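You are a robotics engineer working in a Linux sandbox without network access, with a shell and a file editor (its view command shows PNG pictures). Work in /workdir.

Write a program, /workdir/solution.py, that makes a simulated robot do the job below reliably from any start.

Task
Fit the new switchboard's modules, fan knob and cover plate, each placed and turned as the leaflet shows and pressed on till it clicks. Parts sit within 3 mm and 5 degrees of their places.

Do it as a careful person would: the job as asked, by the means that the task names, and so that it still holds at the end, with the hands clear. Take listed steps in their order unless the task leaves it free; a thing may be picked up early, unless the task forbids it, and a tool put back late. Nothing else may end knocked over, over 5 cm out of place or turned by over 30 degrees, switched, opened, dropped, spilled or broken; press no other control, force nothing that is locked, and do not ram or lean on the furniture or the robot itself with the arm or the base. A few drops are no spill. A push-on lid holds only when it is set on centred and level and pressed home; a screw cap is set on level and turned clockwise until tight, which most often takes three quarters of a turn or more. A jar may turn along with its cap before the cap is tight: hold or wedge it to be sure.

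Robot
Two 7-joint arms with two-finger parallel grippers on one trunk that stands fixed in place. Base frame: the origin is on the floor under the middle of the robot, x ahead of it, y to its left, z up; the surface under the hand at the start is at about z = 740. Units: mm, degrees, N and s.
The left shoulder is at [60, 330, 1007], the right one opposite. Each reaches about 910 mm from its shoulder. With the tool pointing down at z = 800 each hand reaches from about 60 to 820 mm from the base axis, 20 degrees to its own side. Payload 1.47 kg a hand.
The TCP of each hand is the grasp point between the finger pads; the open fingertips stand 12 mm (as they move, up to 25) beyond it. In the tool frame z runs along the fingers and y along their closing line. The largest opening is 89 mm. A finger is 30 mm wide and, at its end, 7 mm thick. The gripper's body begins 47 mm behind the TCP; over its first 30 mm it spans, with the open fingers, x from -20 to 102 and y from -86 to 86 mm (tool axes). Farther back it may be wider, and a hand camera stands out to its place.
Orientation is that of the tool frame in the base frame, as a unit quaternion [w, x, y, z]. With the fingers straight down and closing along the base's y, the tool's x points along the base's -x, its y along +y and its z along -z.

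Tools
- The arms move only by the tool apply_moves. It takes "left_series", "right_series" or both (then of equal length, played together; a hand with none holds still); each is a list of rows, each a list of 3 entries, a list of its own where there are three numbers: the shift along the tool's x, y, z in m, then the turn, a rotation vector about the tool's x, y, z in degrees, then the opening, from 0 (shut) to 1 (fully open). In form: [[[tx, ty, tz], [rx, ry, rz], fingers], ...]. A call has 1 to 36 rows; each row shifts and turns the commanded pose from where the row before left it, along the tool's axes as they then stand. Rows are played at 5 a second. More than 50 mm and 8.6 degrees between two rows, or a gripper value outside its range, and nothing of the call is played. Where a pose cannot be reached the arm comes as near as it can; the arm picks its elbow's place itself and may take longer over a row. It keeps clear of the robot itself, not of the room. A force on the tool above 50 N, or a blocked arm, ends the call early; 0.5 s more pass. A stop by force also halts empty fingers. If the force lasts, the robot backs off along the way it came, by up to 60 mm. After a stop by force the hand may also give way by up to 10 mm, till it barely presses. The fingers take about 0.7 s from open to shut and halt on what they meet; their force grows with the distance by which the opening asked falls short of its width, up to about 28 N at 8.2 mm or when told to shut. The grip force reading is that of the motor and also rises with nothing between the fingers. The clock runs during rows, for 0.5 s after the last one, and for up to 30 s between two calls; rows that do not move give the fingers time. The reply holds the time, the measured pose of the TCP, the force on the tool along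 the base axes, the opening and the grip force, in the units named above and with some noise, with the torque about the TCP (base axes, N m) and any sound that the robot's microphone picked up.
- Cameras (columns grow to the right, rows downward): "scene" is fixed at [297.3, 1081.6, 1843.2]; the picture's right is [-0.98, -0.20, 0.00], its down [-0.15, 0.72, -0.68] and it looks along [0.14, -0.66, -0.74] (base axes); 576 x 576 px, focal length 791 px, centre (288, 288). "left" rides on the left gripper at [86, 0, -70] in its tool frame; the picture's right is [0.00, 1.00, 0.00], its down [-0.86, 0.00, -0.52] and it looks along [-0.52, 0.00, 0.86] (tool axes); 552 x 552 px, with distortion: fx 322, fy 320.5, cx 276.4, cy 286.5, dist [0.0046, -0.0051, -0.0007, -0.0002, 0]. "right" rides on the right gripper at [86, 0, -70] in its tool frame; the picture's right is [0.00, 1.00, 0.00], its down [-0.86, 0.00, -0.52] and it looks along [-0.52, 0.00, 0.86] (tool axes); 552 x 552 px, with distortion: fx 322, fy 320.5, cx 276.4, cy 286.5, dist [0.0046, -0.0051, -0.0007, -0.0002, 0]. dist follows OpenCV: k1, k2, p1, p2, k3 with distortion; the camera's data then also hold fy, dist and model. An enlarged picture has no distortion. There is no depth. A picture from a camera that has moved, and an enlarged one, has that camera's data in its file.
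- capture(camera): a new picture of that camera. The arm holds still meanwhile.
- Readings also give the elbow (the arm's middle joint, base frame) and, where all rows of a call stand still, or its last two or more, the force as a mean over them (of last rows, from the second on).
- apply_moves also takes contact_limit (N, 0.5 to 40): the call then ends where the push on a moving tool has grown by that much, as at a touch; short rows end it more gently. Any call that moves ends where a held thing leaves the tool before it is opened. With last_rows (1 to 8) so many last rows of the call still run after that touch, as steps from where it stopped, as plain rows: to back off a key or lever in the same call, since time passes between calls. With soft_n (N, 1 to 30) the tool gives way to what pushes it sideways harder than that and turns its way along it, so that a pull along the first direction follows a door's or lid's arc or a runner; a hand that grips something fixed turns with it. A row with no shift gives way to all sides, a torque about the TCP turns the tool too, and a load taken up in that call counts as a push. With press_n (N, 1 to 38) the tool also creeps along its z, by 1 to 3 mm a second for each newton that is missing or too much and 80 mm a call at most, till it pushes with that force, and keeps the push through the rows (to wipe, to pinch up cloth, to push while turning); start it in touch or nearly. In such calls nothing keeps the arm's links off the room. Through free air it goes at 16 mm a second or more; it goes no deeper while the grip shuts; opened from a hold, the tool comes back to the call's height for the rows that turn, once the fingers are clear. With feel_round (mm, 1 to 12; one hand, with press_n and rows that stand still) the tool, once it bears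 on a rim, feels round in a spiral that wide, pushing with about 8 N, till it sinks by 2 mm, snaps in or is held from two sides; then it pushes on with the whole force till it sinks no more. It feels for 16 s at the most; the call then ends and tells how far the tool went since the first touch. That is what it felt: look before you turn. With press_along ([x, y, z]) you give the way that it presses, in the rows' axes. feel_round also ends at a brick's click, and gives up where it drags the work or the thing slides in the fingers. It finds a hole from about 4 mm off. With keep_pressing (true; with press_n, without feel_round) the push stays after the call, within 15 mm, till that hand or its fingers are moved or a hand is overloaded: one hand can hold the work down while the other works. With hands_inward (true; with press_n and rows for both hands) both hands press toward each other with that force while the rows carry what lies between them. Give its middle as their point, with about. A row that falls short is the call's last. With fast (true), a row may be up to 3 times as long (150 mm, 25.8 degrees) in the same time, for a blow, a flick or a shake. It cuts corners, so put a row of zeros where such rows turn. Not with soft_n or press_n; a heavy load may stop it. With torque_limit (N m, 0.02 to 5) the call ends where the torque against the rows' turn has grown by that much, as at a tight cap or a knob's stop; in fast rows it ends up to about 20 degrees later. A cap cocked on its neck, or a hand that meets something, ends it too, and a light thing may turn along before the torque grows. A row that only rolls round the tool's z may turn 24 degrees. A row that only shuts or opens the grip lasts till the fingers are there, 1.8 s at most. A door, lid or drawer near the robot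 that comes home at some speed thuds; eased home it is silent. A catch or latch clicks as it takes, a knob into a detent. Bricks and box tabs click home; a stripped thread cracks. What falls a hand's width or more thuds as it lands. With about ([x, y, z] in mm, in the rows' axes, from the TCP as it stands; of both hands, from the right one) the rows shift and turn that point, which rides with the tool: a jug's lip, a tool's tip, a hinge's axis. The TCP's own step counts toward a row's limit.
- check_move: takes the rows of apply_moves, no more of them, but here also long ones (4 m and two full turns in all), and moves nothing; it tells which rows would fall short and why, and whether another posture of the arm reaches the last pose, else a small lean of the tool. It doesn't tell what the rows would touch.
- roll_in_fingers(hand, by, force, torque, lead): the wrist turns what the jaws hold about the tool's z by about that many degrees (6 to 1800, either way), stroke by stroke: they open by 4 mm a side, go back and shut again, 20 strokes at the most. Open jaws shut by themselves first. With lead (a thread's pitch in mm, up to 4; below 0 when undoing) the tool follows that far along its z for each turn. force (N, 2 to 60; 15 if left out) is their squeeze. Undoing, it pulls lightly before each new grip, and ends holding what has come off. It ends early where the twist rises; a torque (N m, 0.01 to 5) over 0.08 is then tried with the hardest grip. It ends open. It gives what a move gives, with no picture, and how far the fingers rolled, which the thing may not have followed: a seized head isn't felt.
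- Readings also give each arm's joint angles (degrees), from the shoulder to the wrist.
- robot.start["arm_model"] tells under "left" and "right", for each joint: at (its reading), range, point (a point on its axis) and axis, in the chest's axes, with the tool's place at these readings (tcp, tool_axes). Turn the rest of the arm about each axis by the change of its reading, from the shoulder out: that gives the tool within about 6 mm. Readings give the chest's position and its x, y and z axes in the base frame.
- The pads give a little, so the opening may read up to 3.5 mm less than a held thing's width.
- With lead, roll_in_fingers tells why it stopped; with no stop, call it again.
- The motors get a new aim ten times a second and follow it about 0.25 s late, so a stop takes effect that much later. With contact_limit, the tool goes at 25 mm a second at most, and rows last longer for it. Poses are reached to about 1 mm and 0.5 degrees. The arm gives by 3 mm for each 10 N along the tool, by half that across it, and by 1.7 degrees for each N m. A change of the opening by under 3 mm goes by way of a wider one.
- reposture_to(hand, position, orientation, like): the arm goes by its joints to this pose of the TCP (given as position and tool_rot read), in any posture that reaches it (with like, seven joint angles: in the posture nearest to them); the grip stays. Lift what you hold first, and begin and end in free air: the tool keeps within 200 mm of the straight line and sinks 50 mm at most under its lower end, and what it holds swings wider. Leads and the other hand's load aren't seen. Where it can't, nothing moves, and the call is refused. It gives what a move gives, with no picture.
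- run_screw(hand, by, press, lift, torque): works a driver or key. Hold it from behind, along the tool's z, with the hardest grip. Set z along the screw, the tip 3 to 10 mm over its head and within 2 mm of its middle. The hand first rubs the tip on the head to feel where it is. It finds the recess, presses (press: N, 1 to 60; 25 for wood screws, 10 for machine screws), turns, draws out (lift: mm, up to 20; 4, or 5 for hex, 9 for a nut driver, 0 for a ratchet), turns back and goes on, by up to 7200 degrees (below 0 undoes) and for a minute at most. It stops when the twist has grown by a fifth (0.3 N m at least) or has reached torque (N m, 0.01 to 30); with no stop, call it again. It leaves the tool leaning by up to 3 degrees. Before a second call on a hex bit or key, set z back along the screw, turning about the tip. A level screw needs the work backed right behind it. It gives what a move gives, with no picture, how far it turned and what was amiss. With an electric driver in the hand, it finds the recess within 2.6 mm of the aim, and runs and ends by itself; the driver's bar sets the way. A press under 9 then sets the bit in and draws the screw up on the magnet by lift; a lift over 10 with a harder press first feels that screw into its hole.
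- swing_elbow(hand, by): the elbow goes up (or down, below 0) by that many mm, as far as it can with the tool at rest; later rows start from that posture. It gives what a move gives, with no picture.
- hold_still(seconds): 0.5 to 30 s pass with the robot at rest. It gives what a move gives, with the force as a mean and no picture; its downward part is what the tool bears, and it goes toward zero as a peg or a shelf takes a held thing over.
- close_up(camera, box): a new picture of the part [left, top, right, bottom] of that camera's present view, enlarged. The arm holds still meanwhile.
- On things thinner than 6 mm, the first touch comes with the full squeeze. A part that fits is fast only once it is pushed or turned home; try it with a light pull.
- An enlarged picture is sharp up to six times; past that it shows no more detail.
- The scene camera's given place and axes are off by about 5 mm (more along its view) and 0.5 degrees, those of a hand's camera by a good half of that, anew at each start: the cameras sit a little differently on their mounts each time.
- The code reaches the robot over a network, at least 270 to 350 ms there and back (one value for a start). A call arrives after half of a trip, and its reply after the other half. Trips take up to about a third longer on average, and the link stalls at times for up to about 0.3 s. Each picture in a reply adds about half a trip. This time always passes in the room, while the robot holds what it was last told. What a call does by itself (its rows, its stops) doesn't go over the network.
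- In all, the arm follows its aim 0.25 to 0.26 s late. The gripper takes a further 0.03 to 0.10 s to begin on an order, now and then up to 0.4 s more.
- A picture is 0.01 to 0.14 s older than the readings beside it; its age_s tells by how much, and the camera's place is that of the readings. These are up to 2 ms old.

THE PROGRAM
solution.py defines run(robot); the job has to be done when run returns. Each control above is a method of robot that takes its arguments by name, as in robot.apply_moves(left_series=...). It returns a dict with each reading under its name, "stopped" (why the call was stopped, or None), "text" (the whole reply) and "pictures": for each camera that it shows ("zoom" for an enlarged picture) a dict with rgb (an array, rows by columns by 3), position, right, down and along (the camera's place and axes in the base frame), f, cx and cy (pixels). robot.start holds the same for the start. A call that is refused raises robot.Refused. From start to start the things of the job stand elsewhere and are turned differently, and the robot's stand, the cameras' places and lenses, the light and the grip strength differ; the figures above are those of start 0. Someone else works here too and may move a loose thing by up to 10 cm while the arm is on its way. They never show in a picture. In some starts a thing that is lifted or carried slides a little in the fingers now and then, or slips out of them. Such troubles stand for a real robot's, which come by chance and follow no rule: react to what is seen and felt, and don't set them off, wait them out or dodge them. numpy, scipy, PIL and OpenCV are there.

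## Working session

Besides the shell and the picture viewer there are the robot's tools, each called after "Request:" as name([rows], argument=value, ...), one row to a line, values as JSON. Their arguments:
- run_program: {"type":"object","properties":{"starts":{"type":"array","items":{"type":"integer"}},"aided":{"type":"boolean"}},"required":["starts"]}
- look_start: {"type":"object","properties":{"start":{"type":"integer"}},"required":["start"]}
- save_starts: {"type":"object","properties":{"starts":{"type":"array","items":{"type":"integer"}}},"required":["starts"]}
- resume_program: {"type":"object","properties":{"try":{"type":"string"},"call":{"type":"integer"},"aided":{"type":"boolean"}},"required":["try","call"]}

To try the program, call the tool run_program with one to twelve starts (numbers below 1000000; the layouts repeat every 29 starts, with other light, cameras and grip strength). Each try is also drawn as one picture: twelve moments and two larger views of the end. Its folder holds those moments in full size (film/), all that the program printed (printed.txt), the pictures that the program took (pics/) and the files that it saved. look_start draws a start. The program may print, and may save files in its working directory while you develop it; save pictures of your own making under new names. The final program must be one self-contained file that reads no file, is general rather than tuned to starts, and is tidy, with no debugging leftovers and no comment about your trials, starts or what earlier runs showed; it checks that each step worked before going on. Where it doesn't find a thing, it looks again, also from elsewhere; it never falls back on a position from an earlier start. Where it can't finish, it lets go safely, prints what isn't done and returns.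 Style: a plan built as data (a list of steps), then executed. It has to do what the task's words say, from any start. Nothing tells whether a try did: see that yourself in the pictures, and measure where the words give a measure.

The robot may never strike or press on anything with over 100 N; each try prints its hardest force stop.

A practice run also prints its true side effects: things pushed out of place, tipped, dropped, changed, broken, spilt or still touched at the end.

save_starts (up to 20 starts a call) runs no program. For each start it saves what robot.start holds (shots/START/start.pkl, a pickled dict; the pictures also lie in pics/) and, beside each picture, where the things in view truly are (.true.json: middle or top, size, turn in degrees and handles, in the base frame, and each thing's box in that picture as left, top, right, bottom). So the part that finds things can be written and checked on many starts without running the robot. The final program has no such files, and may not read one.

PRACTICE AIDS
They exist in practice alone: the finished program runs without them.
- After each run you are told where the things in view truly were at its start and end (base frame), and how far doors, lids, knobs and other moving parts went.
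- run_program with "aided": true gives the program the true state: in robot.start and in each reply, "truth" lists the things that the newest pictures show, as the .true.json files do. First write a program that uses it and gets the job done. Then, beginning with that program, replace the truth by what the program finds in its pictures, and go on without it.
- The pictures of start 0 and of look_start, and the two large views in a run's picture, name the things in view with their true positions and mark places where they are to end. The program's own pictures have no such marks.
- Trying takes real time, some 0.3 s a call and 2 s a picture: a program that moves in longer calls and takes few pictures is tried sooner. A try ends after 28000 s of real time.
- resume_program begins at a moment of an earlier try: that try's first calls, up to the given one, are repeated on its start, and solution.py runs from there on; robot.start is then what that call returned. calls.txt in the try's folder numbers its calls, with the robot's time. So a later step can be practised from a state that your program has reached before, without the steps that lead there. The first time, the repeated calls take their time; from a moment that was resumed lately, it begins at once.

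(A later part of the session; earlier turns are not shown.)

View /workdir/runs/042_start5833/film.png

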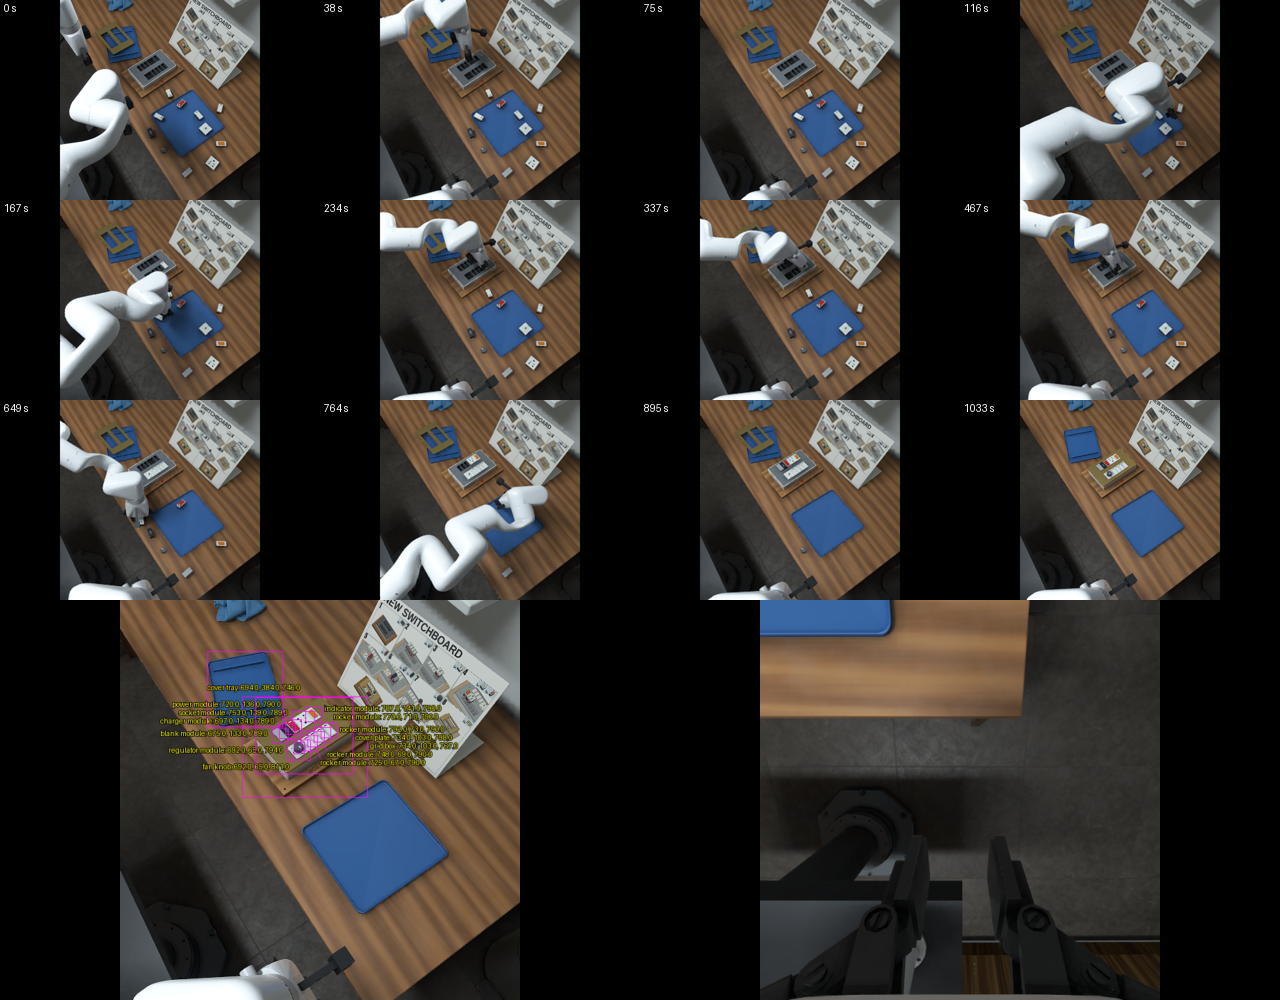

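Request:
run_program(starts=[5840,5841,5842,5843,5844,5845,5846,5847,5848,5849])

```text
start 5840: the program ran to its end; ended at 701 s after 365 calls; force stops 0; side effects: none; picture: runs/043_start5840/film.png
truly, at the start (base frame, mm): grid box middle [696.0, 118.0, 767.0], turned -92.0 degrees; rocker module middle [700.0, -378.0, 756.0], turned -55.0 degrees; rocker module middle [524.0, -32.0, 756.0], turned -93.0 degrees; rocker module middle [739.0, -273.0, 760.0], turned 110.0 degrees; rocker module middle [605.0, -85.0, 760.0], turned 172.0 degrees; regulator module middle [586.0, -251.0, 764.0], turned -122.0 degrees; indicator module middle [841.0, -165.0, 756.0], turned -128.0 degrees; socket module middle [792.0, -394.0, 755.0], turned -43.0 degrees; power module middle [476.0, -208.0, 756.0], turned -73.0 degrees; charger module middle [492.0, 123.0, 755.0], turned 142.0 degrees; blank module middle [499.0, -368.0, 755.0], turned -78.0 degrees; fan knob middle [737.0, -118.0, 751.0], turned -152.0 degrees; cover plate middle [715.0, 513.0, 756.0], turned -165.0 degrees; module tray middle [665.0, -190.0, 745.0], turned -90.0 degrees
truly, at the end (base frame, mm): grid box middle [696.0, 118.0, 767.0], turned -92.0 degrees; rocker module middle [731.0, 129.0, 790.0], turned -92.0 degrees; rocker module middle [732.0, 174.0, 790.0], turned -92.0 degrees; rocker module middle [730.0, 106.0, 790.0], turned -92.0 degrees; rocker module middle [732.0, 151.0, 790.0], turned -92.0 degrees; regulator module middle [729.0, 72.0, 794.0], turned -92.0 degrees; indicator module middle [664.0, 176.0, 790.0], turned -92.0 degrees; socket module middle [662.0, 142.0, 789.0], turned -92.0 degrees; power module middle [662.0, 108.0, 790.0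], turned -92.0 degrees; charger module middle [661.0, 86.0, 789.0], turned 88.0 degrees; blank module middle [660.0, 63.0, 789.0], turned -92.0 degrees; fan knob middle [729.0, 72.0, 811.0], turned -93.0 degrees; cover plate middle [696.0, 118.0, 798.0], turned 88.0 degrees; cover tray middle [682.0, 425.0, 746.0], turned -91.0 degrees
All parts are fitted.

start 5841: the program ran to its end; ended at 699 s after 363 calls; force stops 0; side effects: none; picture: runs/043_start5841/film.png
truly, at the start (base frame, mm): grid box middle [640.0, 17.0, 767.0], turned -87.0 degrees; rocker module middle [487.0, -11.0, 756.0], turned 5.0 degrees; rocker module middle [542.0, -334.0, 760.0], turned 62.0 degrees; rocker module middle [528.0, -273.0, 760.0], turned 96.0 degrees; rocker module middle [708.0, -346.0, 760.0], turned -58.0 degrees; regulator module middle [782.0, -297.0, 760.0], turned 62.0 degrees; indicator module middle [486.0, -100.0, 756.0], turned 37.0 degrees; socket module middle [664.0, -509.0, 755.0], turned 142.0 degrees; power module middle [583.0, -254.0, 760.0], turned 179.0 degrees; charger module middle [449.0, -175.0, 755.0], turned -2.0 degrees; blank module middle [441.0, -341.0, 755.0], turned 134.0 degrees; fan knob middle [542.0, -205.0, 751.0], turned 23.0 degrees; cover plate middle [616.0, 395.0, 754.0], turned -101.0 degrees; module tray middle [615.0, -290.0, 745.0], turned -90.0 degrees
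truly, at the end (base frame, mm): grid box middle [640.0, 17.0, 767.0], turned -87.0 degrees; rocker module middle [672.0, 75.0, 790.0], turned -87.0 degrees; rocker module middle [675.0, 8.0, 790.0], turned -87.0 degrees; rocker module middle [672.0, 53.0, 790.0], turned -87.0 degrees; rocker module middle [674.0, 30.0, 790.0], turned -87.0 degrees; regulator module middle [677.0, -26.0, 794.0], turned -87.0 degrees; indicator module middle [603.0, 71.0, 790.0], turned 93.0 degrees; socket module middle [604.0, 37.0, 789.0], turned -87.0 degrees; power module middle [606.0, 4.0, 791.0], turned -86.0 degrees; charger module middle [608.0, -19.0, 789.0], turned 93.0 degrees; blank module middle [609.0, -41.0, 789.0], turned -87.0 degrees; fan knob middle [677.0, -26.0, 811.0], turned -87.0 degrees; cover plate middle [640.0, 17.0, 798.0], turned 93.0 degrees; cover tray middle [603.0, 356.0, 746.0], turned -105.0 degrees; module tray middle [615.0, -290.0, 745.0], turned -90.0 degrees
All parts are fitted.

start 5842: the program ran to its end; ended at 871 s after 452 calls; force stops 0; side effects: none; picture: runs/043_start5842/film.png
truly, at the start (base frame, mm): grid box middle [693.0, 14.0, 767.0], turned -88.0 degrees; rocker module middle [509.0, -124.0, 756.0], turned -117.0 degrees; rocker module middle [612.0, -479.0, 756.0], turned 19.0 degrees; rocker module middle [482.0, -285.0, 756.0], turned 53.0 degrees; rocker module middle [724.0, -379.0, 760.0], turned 35.0 degrees; regulator module middle [688.0, -210.0, 764.0], turned -82.0 degrees; indicator module middle [835.0, -341.0, 756.0], turned 112.0 degrees; socket module middle [595.0, -318.0, 759.0], turned 154.0 degrees; power module middle [528.0, -28.0, 756.0], turned 20.0 degrees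; charger module middle [733.0, -317.0, 759.0], turned 0.0 degrees; blank module middle [500.0, -438.0, 755.0], turned -146.0 degrees; fan knob middle [842.0, -255.0, 747.0], turned 45.0 degrees; cover plate middle [597.0, 355.0, 756.0], turned -173.0 degrees; module tray middle [665.0, -290.0, 745.0], turned -90.0 degrees; cover tray middle [625.0, 328.0, 746.0], turned -91.0 degrees
truly, at the end (base frame, mm): grid box middle [693.0, 14.0, 767.0], turned -88.0 degrees; rocker module middle [726.0, 72.0, 790.0], turned -88.0 degrees; rocker module middle [726.0, 49.0, 790.0], turned -88.0 degrees; rocker module middle [727.0, 27.0, 790.0], turned -88.0 degrees; rocker module middle [728.0, 4.0, 790.0], turned -88.0 degrees; regulator module middle [729.0, -30.0, 794.0], turned -88.0 degrees; indicator module middle [657.0, 69.0, 790.0], turned 92.0 degrees; socket module middle [657.0, 35.0, 789.0], turned -87.0 degrees; power module middle [659.0, 2.0, 790.0], turned -88.0 degrees; charger module middle [660.0, -21.0, 789.0], turned 92.0 degrees; blank module middle [661.0, -43.0, 789.0], turned -88.0 degrees; fan knob middle [729.0, -30.0, 811.0], turned -90.0 degrees; cover plate middle [693.0, 14.0, 798.0], turned 92.0 degrees; cover tray middle [625.0, 328.0, 746.0], turned -91.0 degrees; module tray middle [665.0, -290.0, 745.0], turned -90.0 degrees
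truly, parts that move: pink mailer right inner wall turns from 90 (shut) to 0 (open) degrees: 0 at the start, 0 to 0 on the way, 0 at the end
Trying again: the rocker cannot be brought to its place.
Trying again: the rocker cannot be brought to its place.
All parts are fitted.

start 5843: the program ran to its end; ended at 690 s after 377 calls; force stops 0; side effects: none; picture: runs/043_start5843/film.png
truly, at the start (base frame, mm): grid box middle [630.0, 65.0, 767.0], turned -90.0 degrees; rocker module middle [684.0, -290.0, 760.0], turned -47.0 degrees; rocker module middle [485.0, 35.0, 756.0], turned 12.0 degrees; rocker module middle [708.0, -130.0, 760.0], turned 96.0 degrees; rocker module middle [805.0, -215.0, 756.0], turned 158.0 degrees; regulator module middle [493.0, -434.0, 760.0], turned -125.0 degrees; indicator module middle [681.0, -399.0, 756.0], turned -50.0 degrees; socket module middle [432.0, -178.0, 755.0], turned -111.0 degrees; power module middle [726.0, -229.0, 760.0], turned 96.0 degrees; charger module middle [664.0, -460.0, 755.0], turned -150.0 degrees; blank module middle [633.0, -198.0, 759.0], turned 151.0 degrees; fan knob middle [788.0, 174.0, 747.0], turned -49.0 degrees; cover plate middle [654.0, 337.0, 756.0], turned -155.0 degrees; module tray middle [615.0, -240.0, 745.0], turned -90.0 degrees
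truly, at the end (base frame, mm): grid box middle [630.0, 65.0, 767.0], turned -90.0 degrees; rocker module middle [665.0, 54.0, 790.0], turned -90.0 degrees; rocker module middle [665.0, 122.0, 790.0], turned -90.0 degrees; rocker module middle [665.0, 77.0, 790.0], turned -90.0 degrees; rocker module middle [665.0, 99.0, 791.0], turned -90.0 degrees; regulator module middle [665.0, 20.0, 794.0], turned -90.0 degrees; indicator module middle [596.0, 122.0, 790.0], turned -90.0 degrees; socket module middle [596.0, 88.0, 789.0], turned -90.0 degrees; power module middle [596.0, 54.0, 790.0], turned -90.0 degrees; charger module middle [596.0, 32.0, 789.0], turned -90.0 degrees; blank module middle [596.0, 9.0, 789.0], turned -91.0 degrees; fan knob middle [665.0, 20.0, 811.0], turned -91.0 degrees; cover plate middle [630.0, 65.0, 798.0], turned 90.0 degrees; cover tray middle [620.0, 370.0, 746.0], turned -90.0 degrees; module tray middle [615.0, -240.0, 745.0], turned -90.0 degrees
All parts are fitted.

start 5844: the program ran to its end; ended at 686 s after 348 calls; force stops 0; side effects: none; picture: runs/043_start5844/film.png
truly, at the start (base frame, mm): grid box middle [690.0, 71.0, 767.0], turned -88.0 degrees; rocker module middle [486.0, -179.0, 756.0], turned -53.0 degrees; rocker module middle [508.0, -443.0, 756.0], turned 13.0 degrees; rocker module middle [526.0, -6.0, 756.0], turned 44.0 degrees; rocker module middle [608.0, -435.0, 756.0], turned -58.0 degrees; regulator module middle [837.0, -229.0, 760.0], turned -122.0 degrees; indicator module middle [772.0, -253.0, 760.0], turned -11.0 degrees; socket module middle [486.0, -315.0, 755.0], turned -60.0 degrees; power module middle [698.0, -148.0, 760.0], turned 31.0 degrees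; charger module middle [695.0, -308.0, 759.0], turned 56.0 degrees; blank module middle [745.0, -438.0, 755.0], turned -159.0 degrees; fan knob middle [861.0, -400.0, 747.0], turned -70.0 degrees; cover plate middle [588.0, 432.0, 756.0], turned 38.0 degrees; module tray middle [665.0, -240.0, 745.0], turned -90.0 degrees
truly, at the end (base frame, mm): grid box middle [691.0, 71.0, 767.0], turned -88.0 degrees; rocker module middle [724.0, 105.0, 790.0], turned -88.0 degrees; rocker module middle [725.0, 60.0, 790.0], turned -88.0 degrees; rocker module middle [724.0, 128.0, 790.0], turned -88.0 degrees; rocker module middle [724.0, 83.0, 790.0], turned -89.0 degrees; regulator module middle [726.0, 27.0, 794.0], turned -88.0 degrees; indicator module middle [655.0, 126.0, 790.0], turned 91.0 degrees; socket module middle [655.0, 92.0, 789.0], turned -88.0 degrees; power module middle [657.0, 58.0, 790.0], turned -88.0 degrees; charger module middle [657.0, 36.0, 789.0], turned 92.0 degrees; blank module middle [658.0, 13.0, 789.0], turned -88.0 degrees; fan knob middle [726.0, 27.0, 811.0], turned -89.0 degrees; cover plate middle [691.0, 71.0, 798.0], turned -88.0 degrees; cover tray middle [637.0, 400.0, 746.0], turned -82.0 degrees
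All parts are fitted.

start 5845: the program ran to its end; ended at 790 s after 423 calls; force stops 0; side effects: none; picture: runs/043_start5845/film.png
truly, at the start (base frame, mm): grid box middle [610.0, 153.0, 767.0], turned 19.0 degrees; rocker module middle [610.0, -82.0, 760.0], turned -117.0 degrees; rocker module middle [425.0, -176.0, 756.0], turned -34.0 degrees; rocker module middle [726.0, -340.0, 756.0], turned 54.0 degrees; rocker module middle [691.0, -63.0, 760.0], turned 79.0 degrees; regulator module middle [786.0, -108.0, 760.0], turned -143.0 degrees; indicator module middle [582.0, -354.0, 756.0], turned -138.0 degrees; socket module middle [658.0, -174.0, 759.0], turned 168.0 degrees; power module middle [413.0, -105.0, 756.0], turned 5.0 degrees; charger module middle [559.0, -168.0, 759.0], turned -38.0 degrees; blank module middle [466.0, -321.0, 755.0], turned 112.0 degrees; fan knob middle [662.0, -236.0, 751.0], turned 57.0 degrees; cover plate middle [579.0, 524.0, 756.0], turned -18.0 degrees; module tray middle [615.0, -140.0, 745.0], turned -90.0 degrees
truly, at the end (base frame, mm): grid box middle [611.0, 153.0, 767.0], turned 19.0 degrees; rocker module middle [589.0, 182.0, 790.0], turned 19.0 degrees; rocker module middle [568.0, 174.0, 790.0], turned 19.0 degrees; rocker module middle [546.0, 167.0, 790.0], turned 19.0 degrees; rocker module middle [610.0, 189.0, 790.0], turned 18.0 degrees; regulator module middle [642.0, 200.0, 794.0], turned 19.0 degrees; indicator module middle [568.0, 102.0, 790.0], turned -161.0 degrees; socket module middle [600.0, 113.0, 789.0], turned 19.0 degrees; power module middle [632.0, 123.0, 790.0], turned 19.0 degrees; charger module middle [654.0, 131.0, 789.0], turned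 18.0 degrees; blank module middle [675.0, 138.0, 789.0], turned -161.0 degrees; fan knob middle [642.0, 200.0, 811.0], turned 19.0 degrees; cover plate middle [611.0, 153.0, 798.0], turned 19.0 degrees; cover tray middle [560.0, 448.0, 746.0], turned -91.0 degrees
Trying again: the regulator slipped from the fingers.
Trying again: the socket slipped from the fingers.
All parts are fitted.

start 5846: the program ran to its end; ended at 689 s after 368 calls; force stops 0; side effects: none; picture: runs/043_start5846/film.png
truly, at the start (base frame, mm): grid box middle [667.0, 65.0, 767.0], turned -96.0 degrees; rocker module middle [487.0, 111.0, 756.0], turned 61.0 degrees; rocker module middle [620.0, -277.0, 760.0], turned 75.0 degrees; rocker module middle [772.0, -432.0, 756.0], turned -178.0 degrees; rocker module middle [483.0, -222.0, 756.0], turned -12.0 degrees; regulator module middle [740.0, -214.0, 764.0], turned -116.0 degrees; indicator module middle [588.0, -461.0, 756.0], turned -159.0 degrees; socket module middle [776.0, -317.0, 759.0], turned -90.0 degrees; power module middle [673.0, -410.0, 756.0], turned 29.0 degrees; charger module middle [642.0, -124.0, 759.0], turned 85.0 degrees; blank module middle [843.0, -417.0, 755.0], turned 149.0 degrees; fan knob middle [508.0, -315.0, 747.0], turned 95.0 degrees; cover plate middle [630.0, 451.0, 756.0], turned -72.0 degrees; cover tray middle [660.0, 388.0, 746.0], turned -90.0 degrees
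truly, at the end (base frame, mm): grid box middle [667.0, 65.0, 767.0], turned -96.0 degrees; rocker module middle [707.0, 118.0, 790.0], turned -96.0 degrees; rocker module middle [701.0, 51.0, 790.0], turned -96.0 degrees; rocker module middle [703.0, 73.0, 790.0], turned -96.0 degrees; rocker module middle [706.0, 95.0, 790.0], turned -96.0 degrees; regulator module middle [697.0, 17.0, 794.0], turned -96.0 degrees; indicator module middle [639.0, 125.0, 790.0], turned -96.0 degrees; socket module middle [635.0, 91.0, 789.0], turned -96.0 degrees; power module middle [632.0, 58.0, 790.0], turned -96.0 degrees; charger module middle [630.0, 35.0, 789.0], turned 84.0 degrees; blank module middle [628.0, 13.0, 789.0], turned -96.0 degrees; fan knob middle [697.0, 17.0, 811.0], turned -95.0 degrees; cover plate middle [667.0, 65.0, 798.0], turned -96.0 degrees; cover tray middle [660.0, 388.0, 746.0], turned -90.0 degrees
All parts are fitted.

start 5847: the program ran to its end; ended at 918 s after 473 calls; force stops 0; side effects: none; picture: runs/043_start5847/film.png
truly, at the start (base frame, mm): grid box middle [644.0, 161.0, 767.0], turned -90.0 degrees; rocker module middle [524.0, -361.0, 756.0], turned -43.0 degrees; rocker module middle [685.0, -181.0, 760.0], turned 15.0 degrees; rocker module middle [532.0, -178.0, 760.0], turned 152.0 degrees; rocker module middle [460.0, 36.0, 756.0], turned -16.0 degrees; regulator module middle [704.0, -74.0, 764.0], turned -47.0 degrees; indicator module middle [416.0, -67.0, 756.0], turned -169.0 degrees; socket module middle [547.0, -48.0, 759.0], turned -173.0 degrees; power module middle [782.0, -269.0, 751.0], turned -167.0 degrees; charger module middle [789.0, -138.0, 755.0], turned 104.0 degrees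; blank module middle [738.0, -347.0, 755.0], turned -140.0 degrees; fan knob middle [810.0, -216.0, 747.0], turned 96.0 degrees; cover plate middle [533.0, 541.0, 756.0], turned 28.0 degrees; module tray middle [615.0, -140.0, 745.0], turned -90.0 degrees
truly, at the end (base frame, mm): grid box middle [644.0, 161.0, 767.0], turned -90.0 degrees; rocker module middle [679.0, 172.0, 790.0], turned -90.0 degrees; rocker module middle [679.0, 150.0, 790.0], turned -90.0 degrees; rocker module middle [678.0, 195.0, 790.0], turned -90.0 degrees; rocker module middle [679.0, 217.0, 790.0], turned -90.0 degrees; regulator module middle [678.0, 116.0, 794.0], turned -90.0 degrees; indicator module middle [610.0, 217.0, 790.0], turned 90.0 degrees; socket module middle [609.0, 184.0, 789.0], turned -90.0 degrees; power module middle [609.0, 150.0, 791.0], turned -90.0 degrees; charger module middle [610.0, 127.0, 789.0], turned 90.0 degrees; blank module middle [609.0, 105.0, 789.0], turned -90.0 degrees; fan knob middle [678.0, 116.0, 811.0], turned -90.0 degrees; cover plate middle [644.0, 161.0, 798.0], turned -90.0 degrees; cover tray middle [569.0, 516.0, 746.0], turned -65.0 degrees
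All parts are fitted.

start 5848: the program ran to its end; ended at 701 s after 366 calls; force stops 0; side effects: none; picture: runs/043_start5848/film.png
truly, at the start (base frame, mm): grid box middle [673.0, 16.0, 767.0], turned -90.0 degrees; rocker module middle [821.0, -148.0, 756.0], turned -152.0 degrees; rocker module middle [687.0, -383.0, 760.0], turned -141.0 degrees; rocker module middle [483.0, -207.0, 756.0], turned -139.0 degrees; rocker module middle [816.0, -54.0, 756.0], turned -31.0 degrees; regulator module middle [759.0, -240.0, 764.0], turned -59.0 degrees; indicator module middle [581.0, -526.0, 756.0], turned 140.0 degrees; socket module middle [720.0, -499.0, 755.0], turned -20.0 degrees; power module middle [654.0, -210.0, 760.0], turned 129.0 degrees; charger module middle [513.0, -25.0, 755.0], turned -142.0 degrees; blank module middle [481.0, -448.0, 755.0], turned -18.0 degrees; fan knob middle [520.0, -102.0, 747.0], turned 63.0 degrees; cover plate middle [652.0, 307.0, 756.0], turned 174.0 degrees; cover tray middle [665.0, 341.0, 746.0], turned -79.0 degrees; module tray middle [665.0, -290.0, 745.0], turned -90.0 degrees
truly, at the end (base frame, mm): grid box middle [673.0, 16.0, 767.0], turned -90.0 degrees; rocker module middle [708.0, 27.0, 790.0], turned -90.0 degrees; rocker module middle [708.0, 50.0, 790.0], turned -91.0 degrees; rocker module middle [708.0, 72.0, 790.0], turned -90.0 degrees; rocker module middle [708.0, 5.0, 791.0], turned -90.0 degrees; regulator module middle [708.0, -29.0, 794.0], turned -90.0 degrees; indicator module middle [639.0, 72.0, 790.0], turned -90.0 degrees; socket module middle [639.0, 38.0, 789.0], turned -90.0 degrees; power module middle [639.0, 5.0, 790.0], turned -90.0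 degrees; charger module middle [639.0, -18.0, 789.0], turned -90.0 degrees; blank module middle [639.0, -40.0, 789.0], turned 90.0 degrees; fan knob middle [708.0, -29.0, 811.0], turned -89.0 degrees; cover plate middle [673.0, 16.0, 798.0], turned 90.0 degrees; cover tray middle [665.0, 341.0, 746.0], turned -79.0 degrees; module tray middle [665.0, -290.0, 745.0], turned -90.0 degrees
truly, parts that move: pink mailer right inner wall turns from 90 (shut) to 0 (open) degrees: 0 at the start, 0 to 0 on the way, 0 at the end
Trying again: the cover slipped from the fingers.
All parts are fitted.

start 5849: the program ran to its end; ended at 756 s after 390 calls; force stops 0; side effects: none; picture: runs/043_start5849/film.png
truly, at the start (base frame, mm): grid box middle [683.0, 118.0, 767.0], turned -2.0 degrees; rocker module middle [679.0, -57.0, 756.0], turned -134.0 degrees; rocker module middle [486.0, -348.0, 756.0], turned 94.0 degrees; rocker module middle [489.0, -146.0, 756.0], turned 55.0 degrees; rocker module middle [594.0, -36.0, 756.0], turned -20.0 degrees; regulator module middle [619.0, -150.0, 764.0], turned 163.0 degrees; indicator module middle [847.0, -416.0, 756.0], turned 128.0 degrees; socket module middle [723.0, -268.0, 759.0], turned 65.0 degrees; power module middle [838.0, -252.0, 756.0], turned 144.0 degrees; charger module middle [710.0, -157.0, 759.0], turned -23.0 degrees; blank module middle [721.0, -426.0, 755.0], turned 154.0 degrees; fan knob middle [519.0, -17.0, 747.0], turned 7.0 degrees; cover plate middle [595.0, 446.0, 756.0], turned 151.0 degrees; cover tray middle [646.0, 397.0, 746.0], turned -97.0 degrees
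truly, at the end (base frame, mm): grid box middle [683.0, 118.0, 767.0], turned -2.0 degrees; rocker module middle [695.0, 152.0, 791.0], turned -2.0 degrees; rocker module middle [673.0, 152.0, 790.0], turned -1.0 degrees; rocker module middle [650.0, 153.0, 790.0], turned -2.0 degrees; rocker module middle [628.0, 154.0, 790.0], turned -2.0 degrees; regulator module middle [729.0, 151.0, 794.0], turned -2.0 degrees; indicator module middle [626.0, 85.0, 790.0], turned 178.0 degrees; socket module middle [659.0, 84.0, 789.0], turned -2.0 degrees; power module middle [693.0, 83.0, 790.0], turned -2.0 degrees; charger module middle [716.0, 82.0, 789.0], turned -2.0 degrees; blank module middle [738.0, 82.0, 789.0], turned 178.0 degrees; fan knob middle [729.0, 151.0, 811.0], turned -1.0 degrees; cover plate middle [683.0, 118.0, 798.0], turned 178.0 degrees; cover tray middle [646.0, 397.0, 746.0], turned -97.0 degrees
All parts are fitted.
```

```bash
cd /workdir; md5sum solution.py tmp/final_v3.py runs/042_start5830/solution.py runs/043_start5849/solution.py; cat > tmp/ends.py <<'E'
import glob,cv2,numpy as np
ims=[]
for d in sorted(glob.glob('runs/043_*')):
    im=cv2.resize(cv2.imread(sorted(glob.glob(d+'/film/*'))[-1]),(400,400),interpolation=cv2.INTER_AREA)
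    cv2.putText(im,d[-4:],(5,20),0,.6,(0,255,255),2); ims.append(im)
cv2.imwrite('tmp/ends43.png',np.vstack([np.hstack(ims[:5]),np.hstack(ims[5:])]))
E
./py tmp/ends.py; grep -c "slipped" runs/04[23]_*/printed.txt | grep -v ':0'
```

```text
e252a765a0c9cd04048cc082fe26919e  solution.py
e252a765a0c9cd04048cc082fe26919e  tmp/final_v3.py
e252a765a0c9cd04048cc082fe26919e  runs/042_start5830/solution.py
e252a765a0c9cd04048cc082fe26919e  runs/043_start5849/solution.py
runs/042_start5833/printed.txt:1
runs/042_start5837/printed.txt:1
runs/042_start5838/printed.txt:1
runs/043_start5845/printed.txt:2
runs/043_start5848/printed.txt:1
```

View /workdir/tmp/ends43.png

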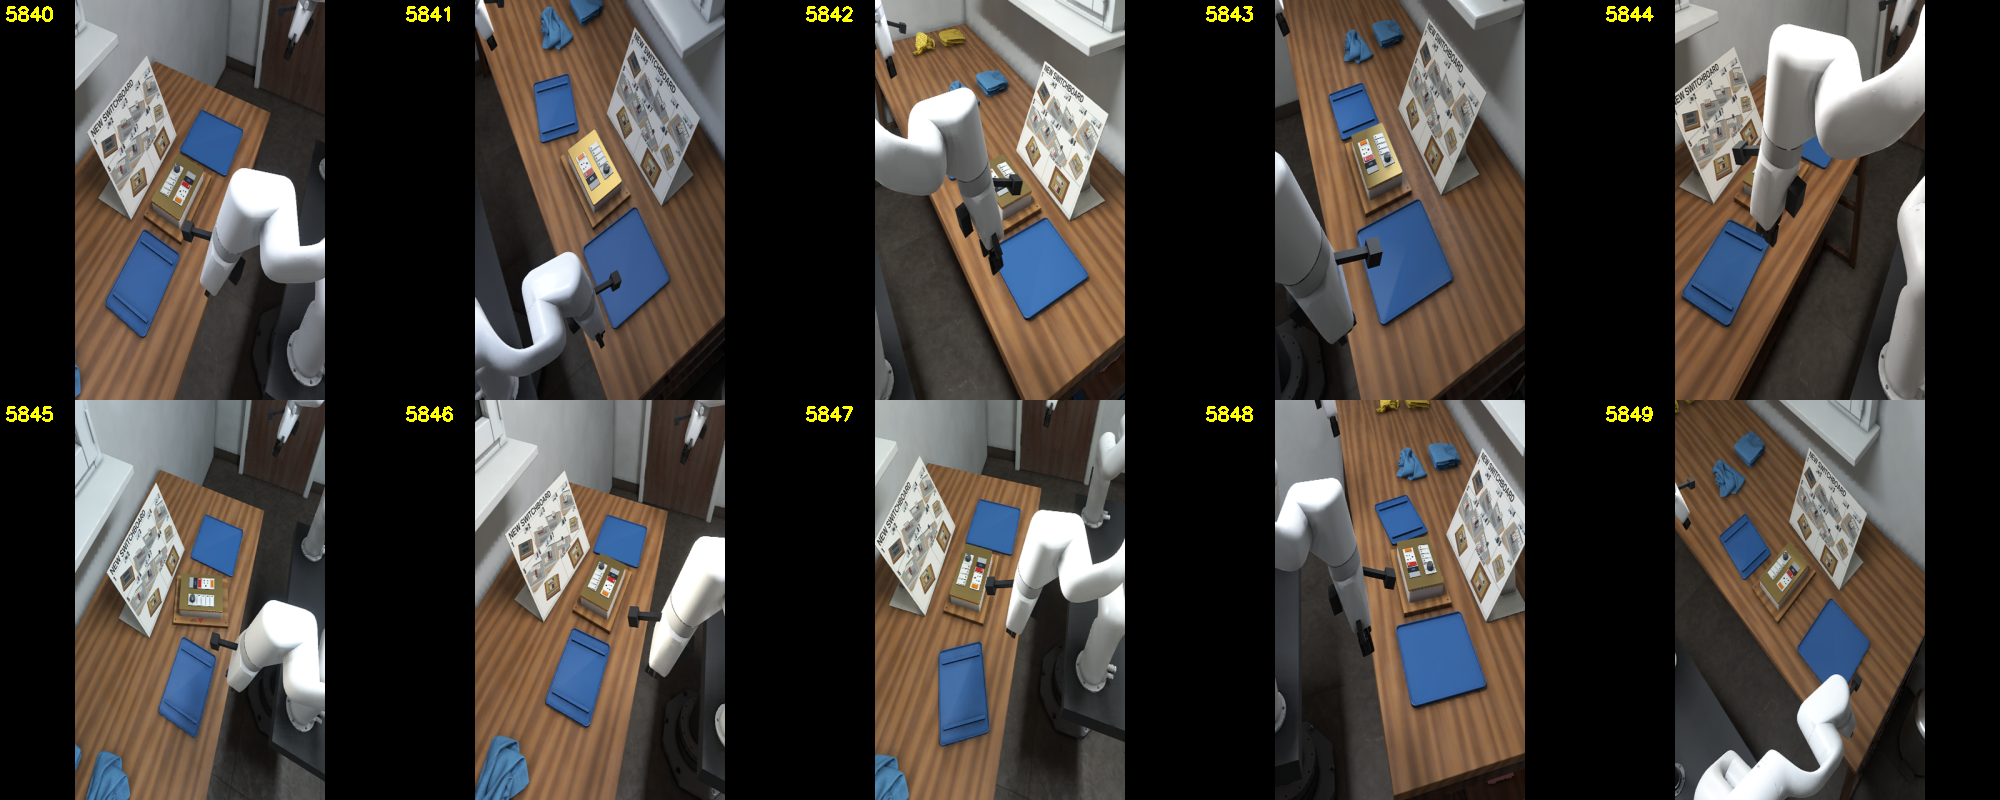

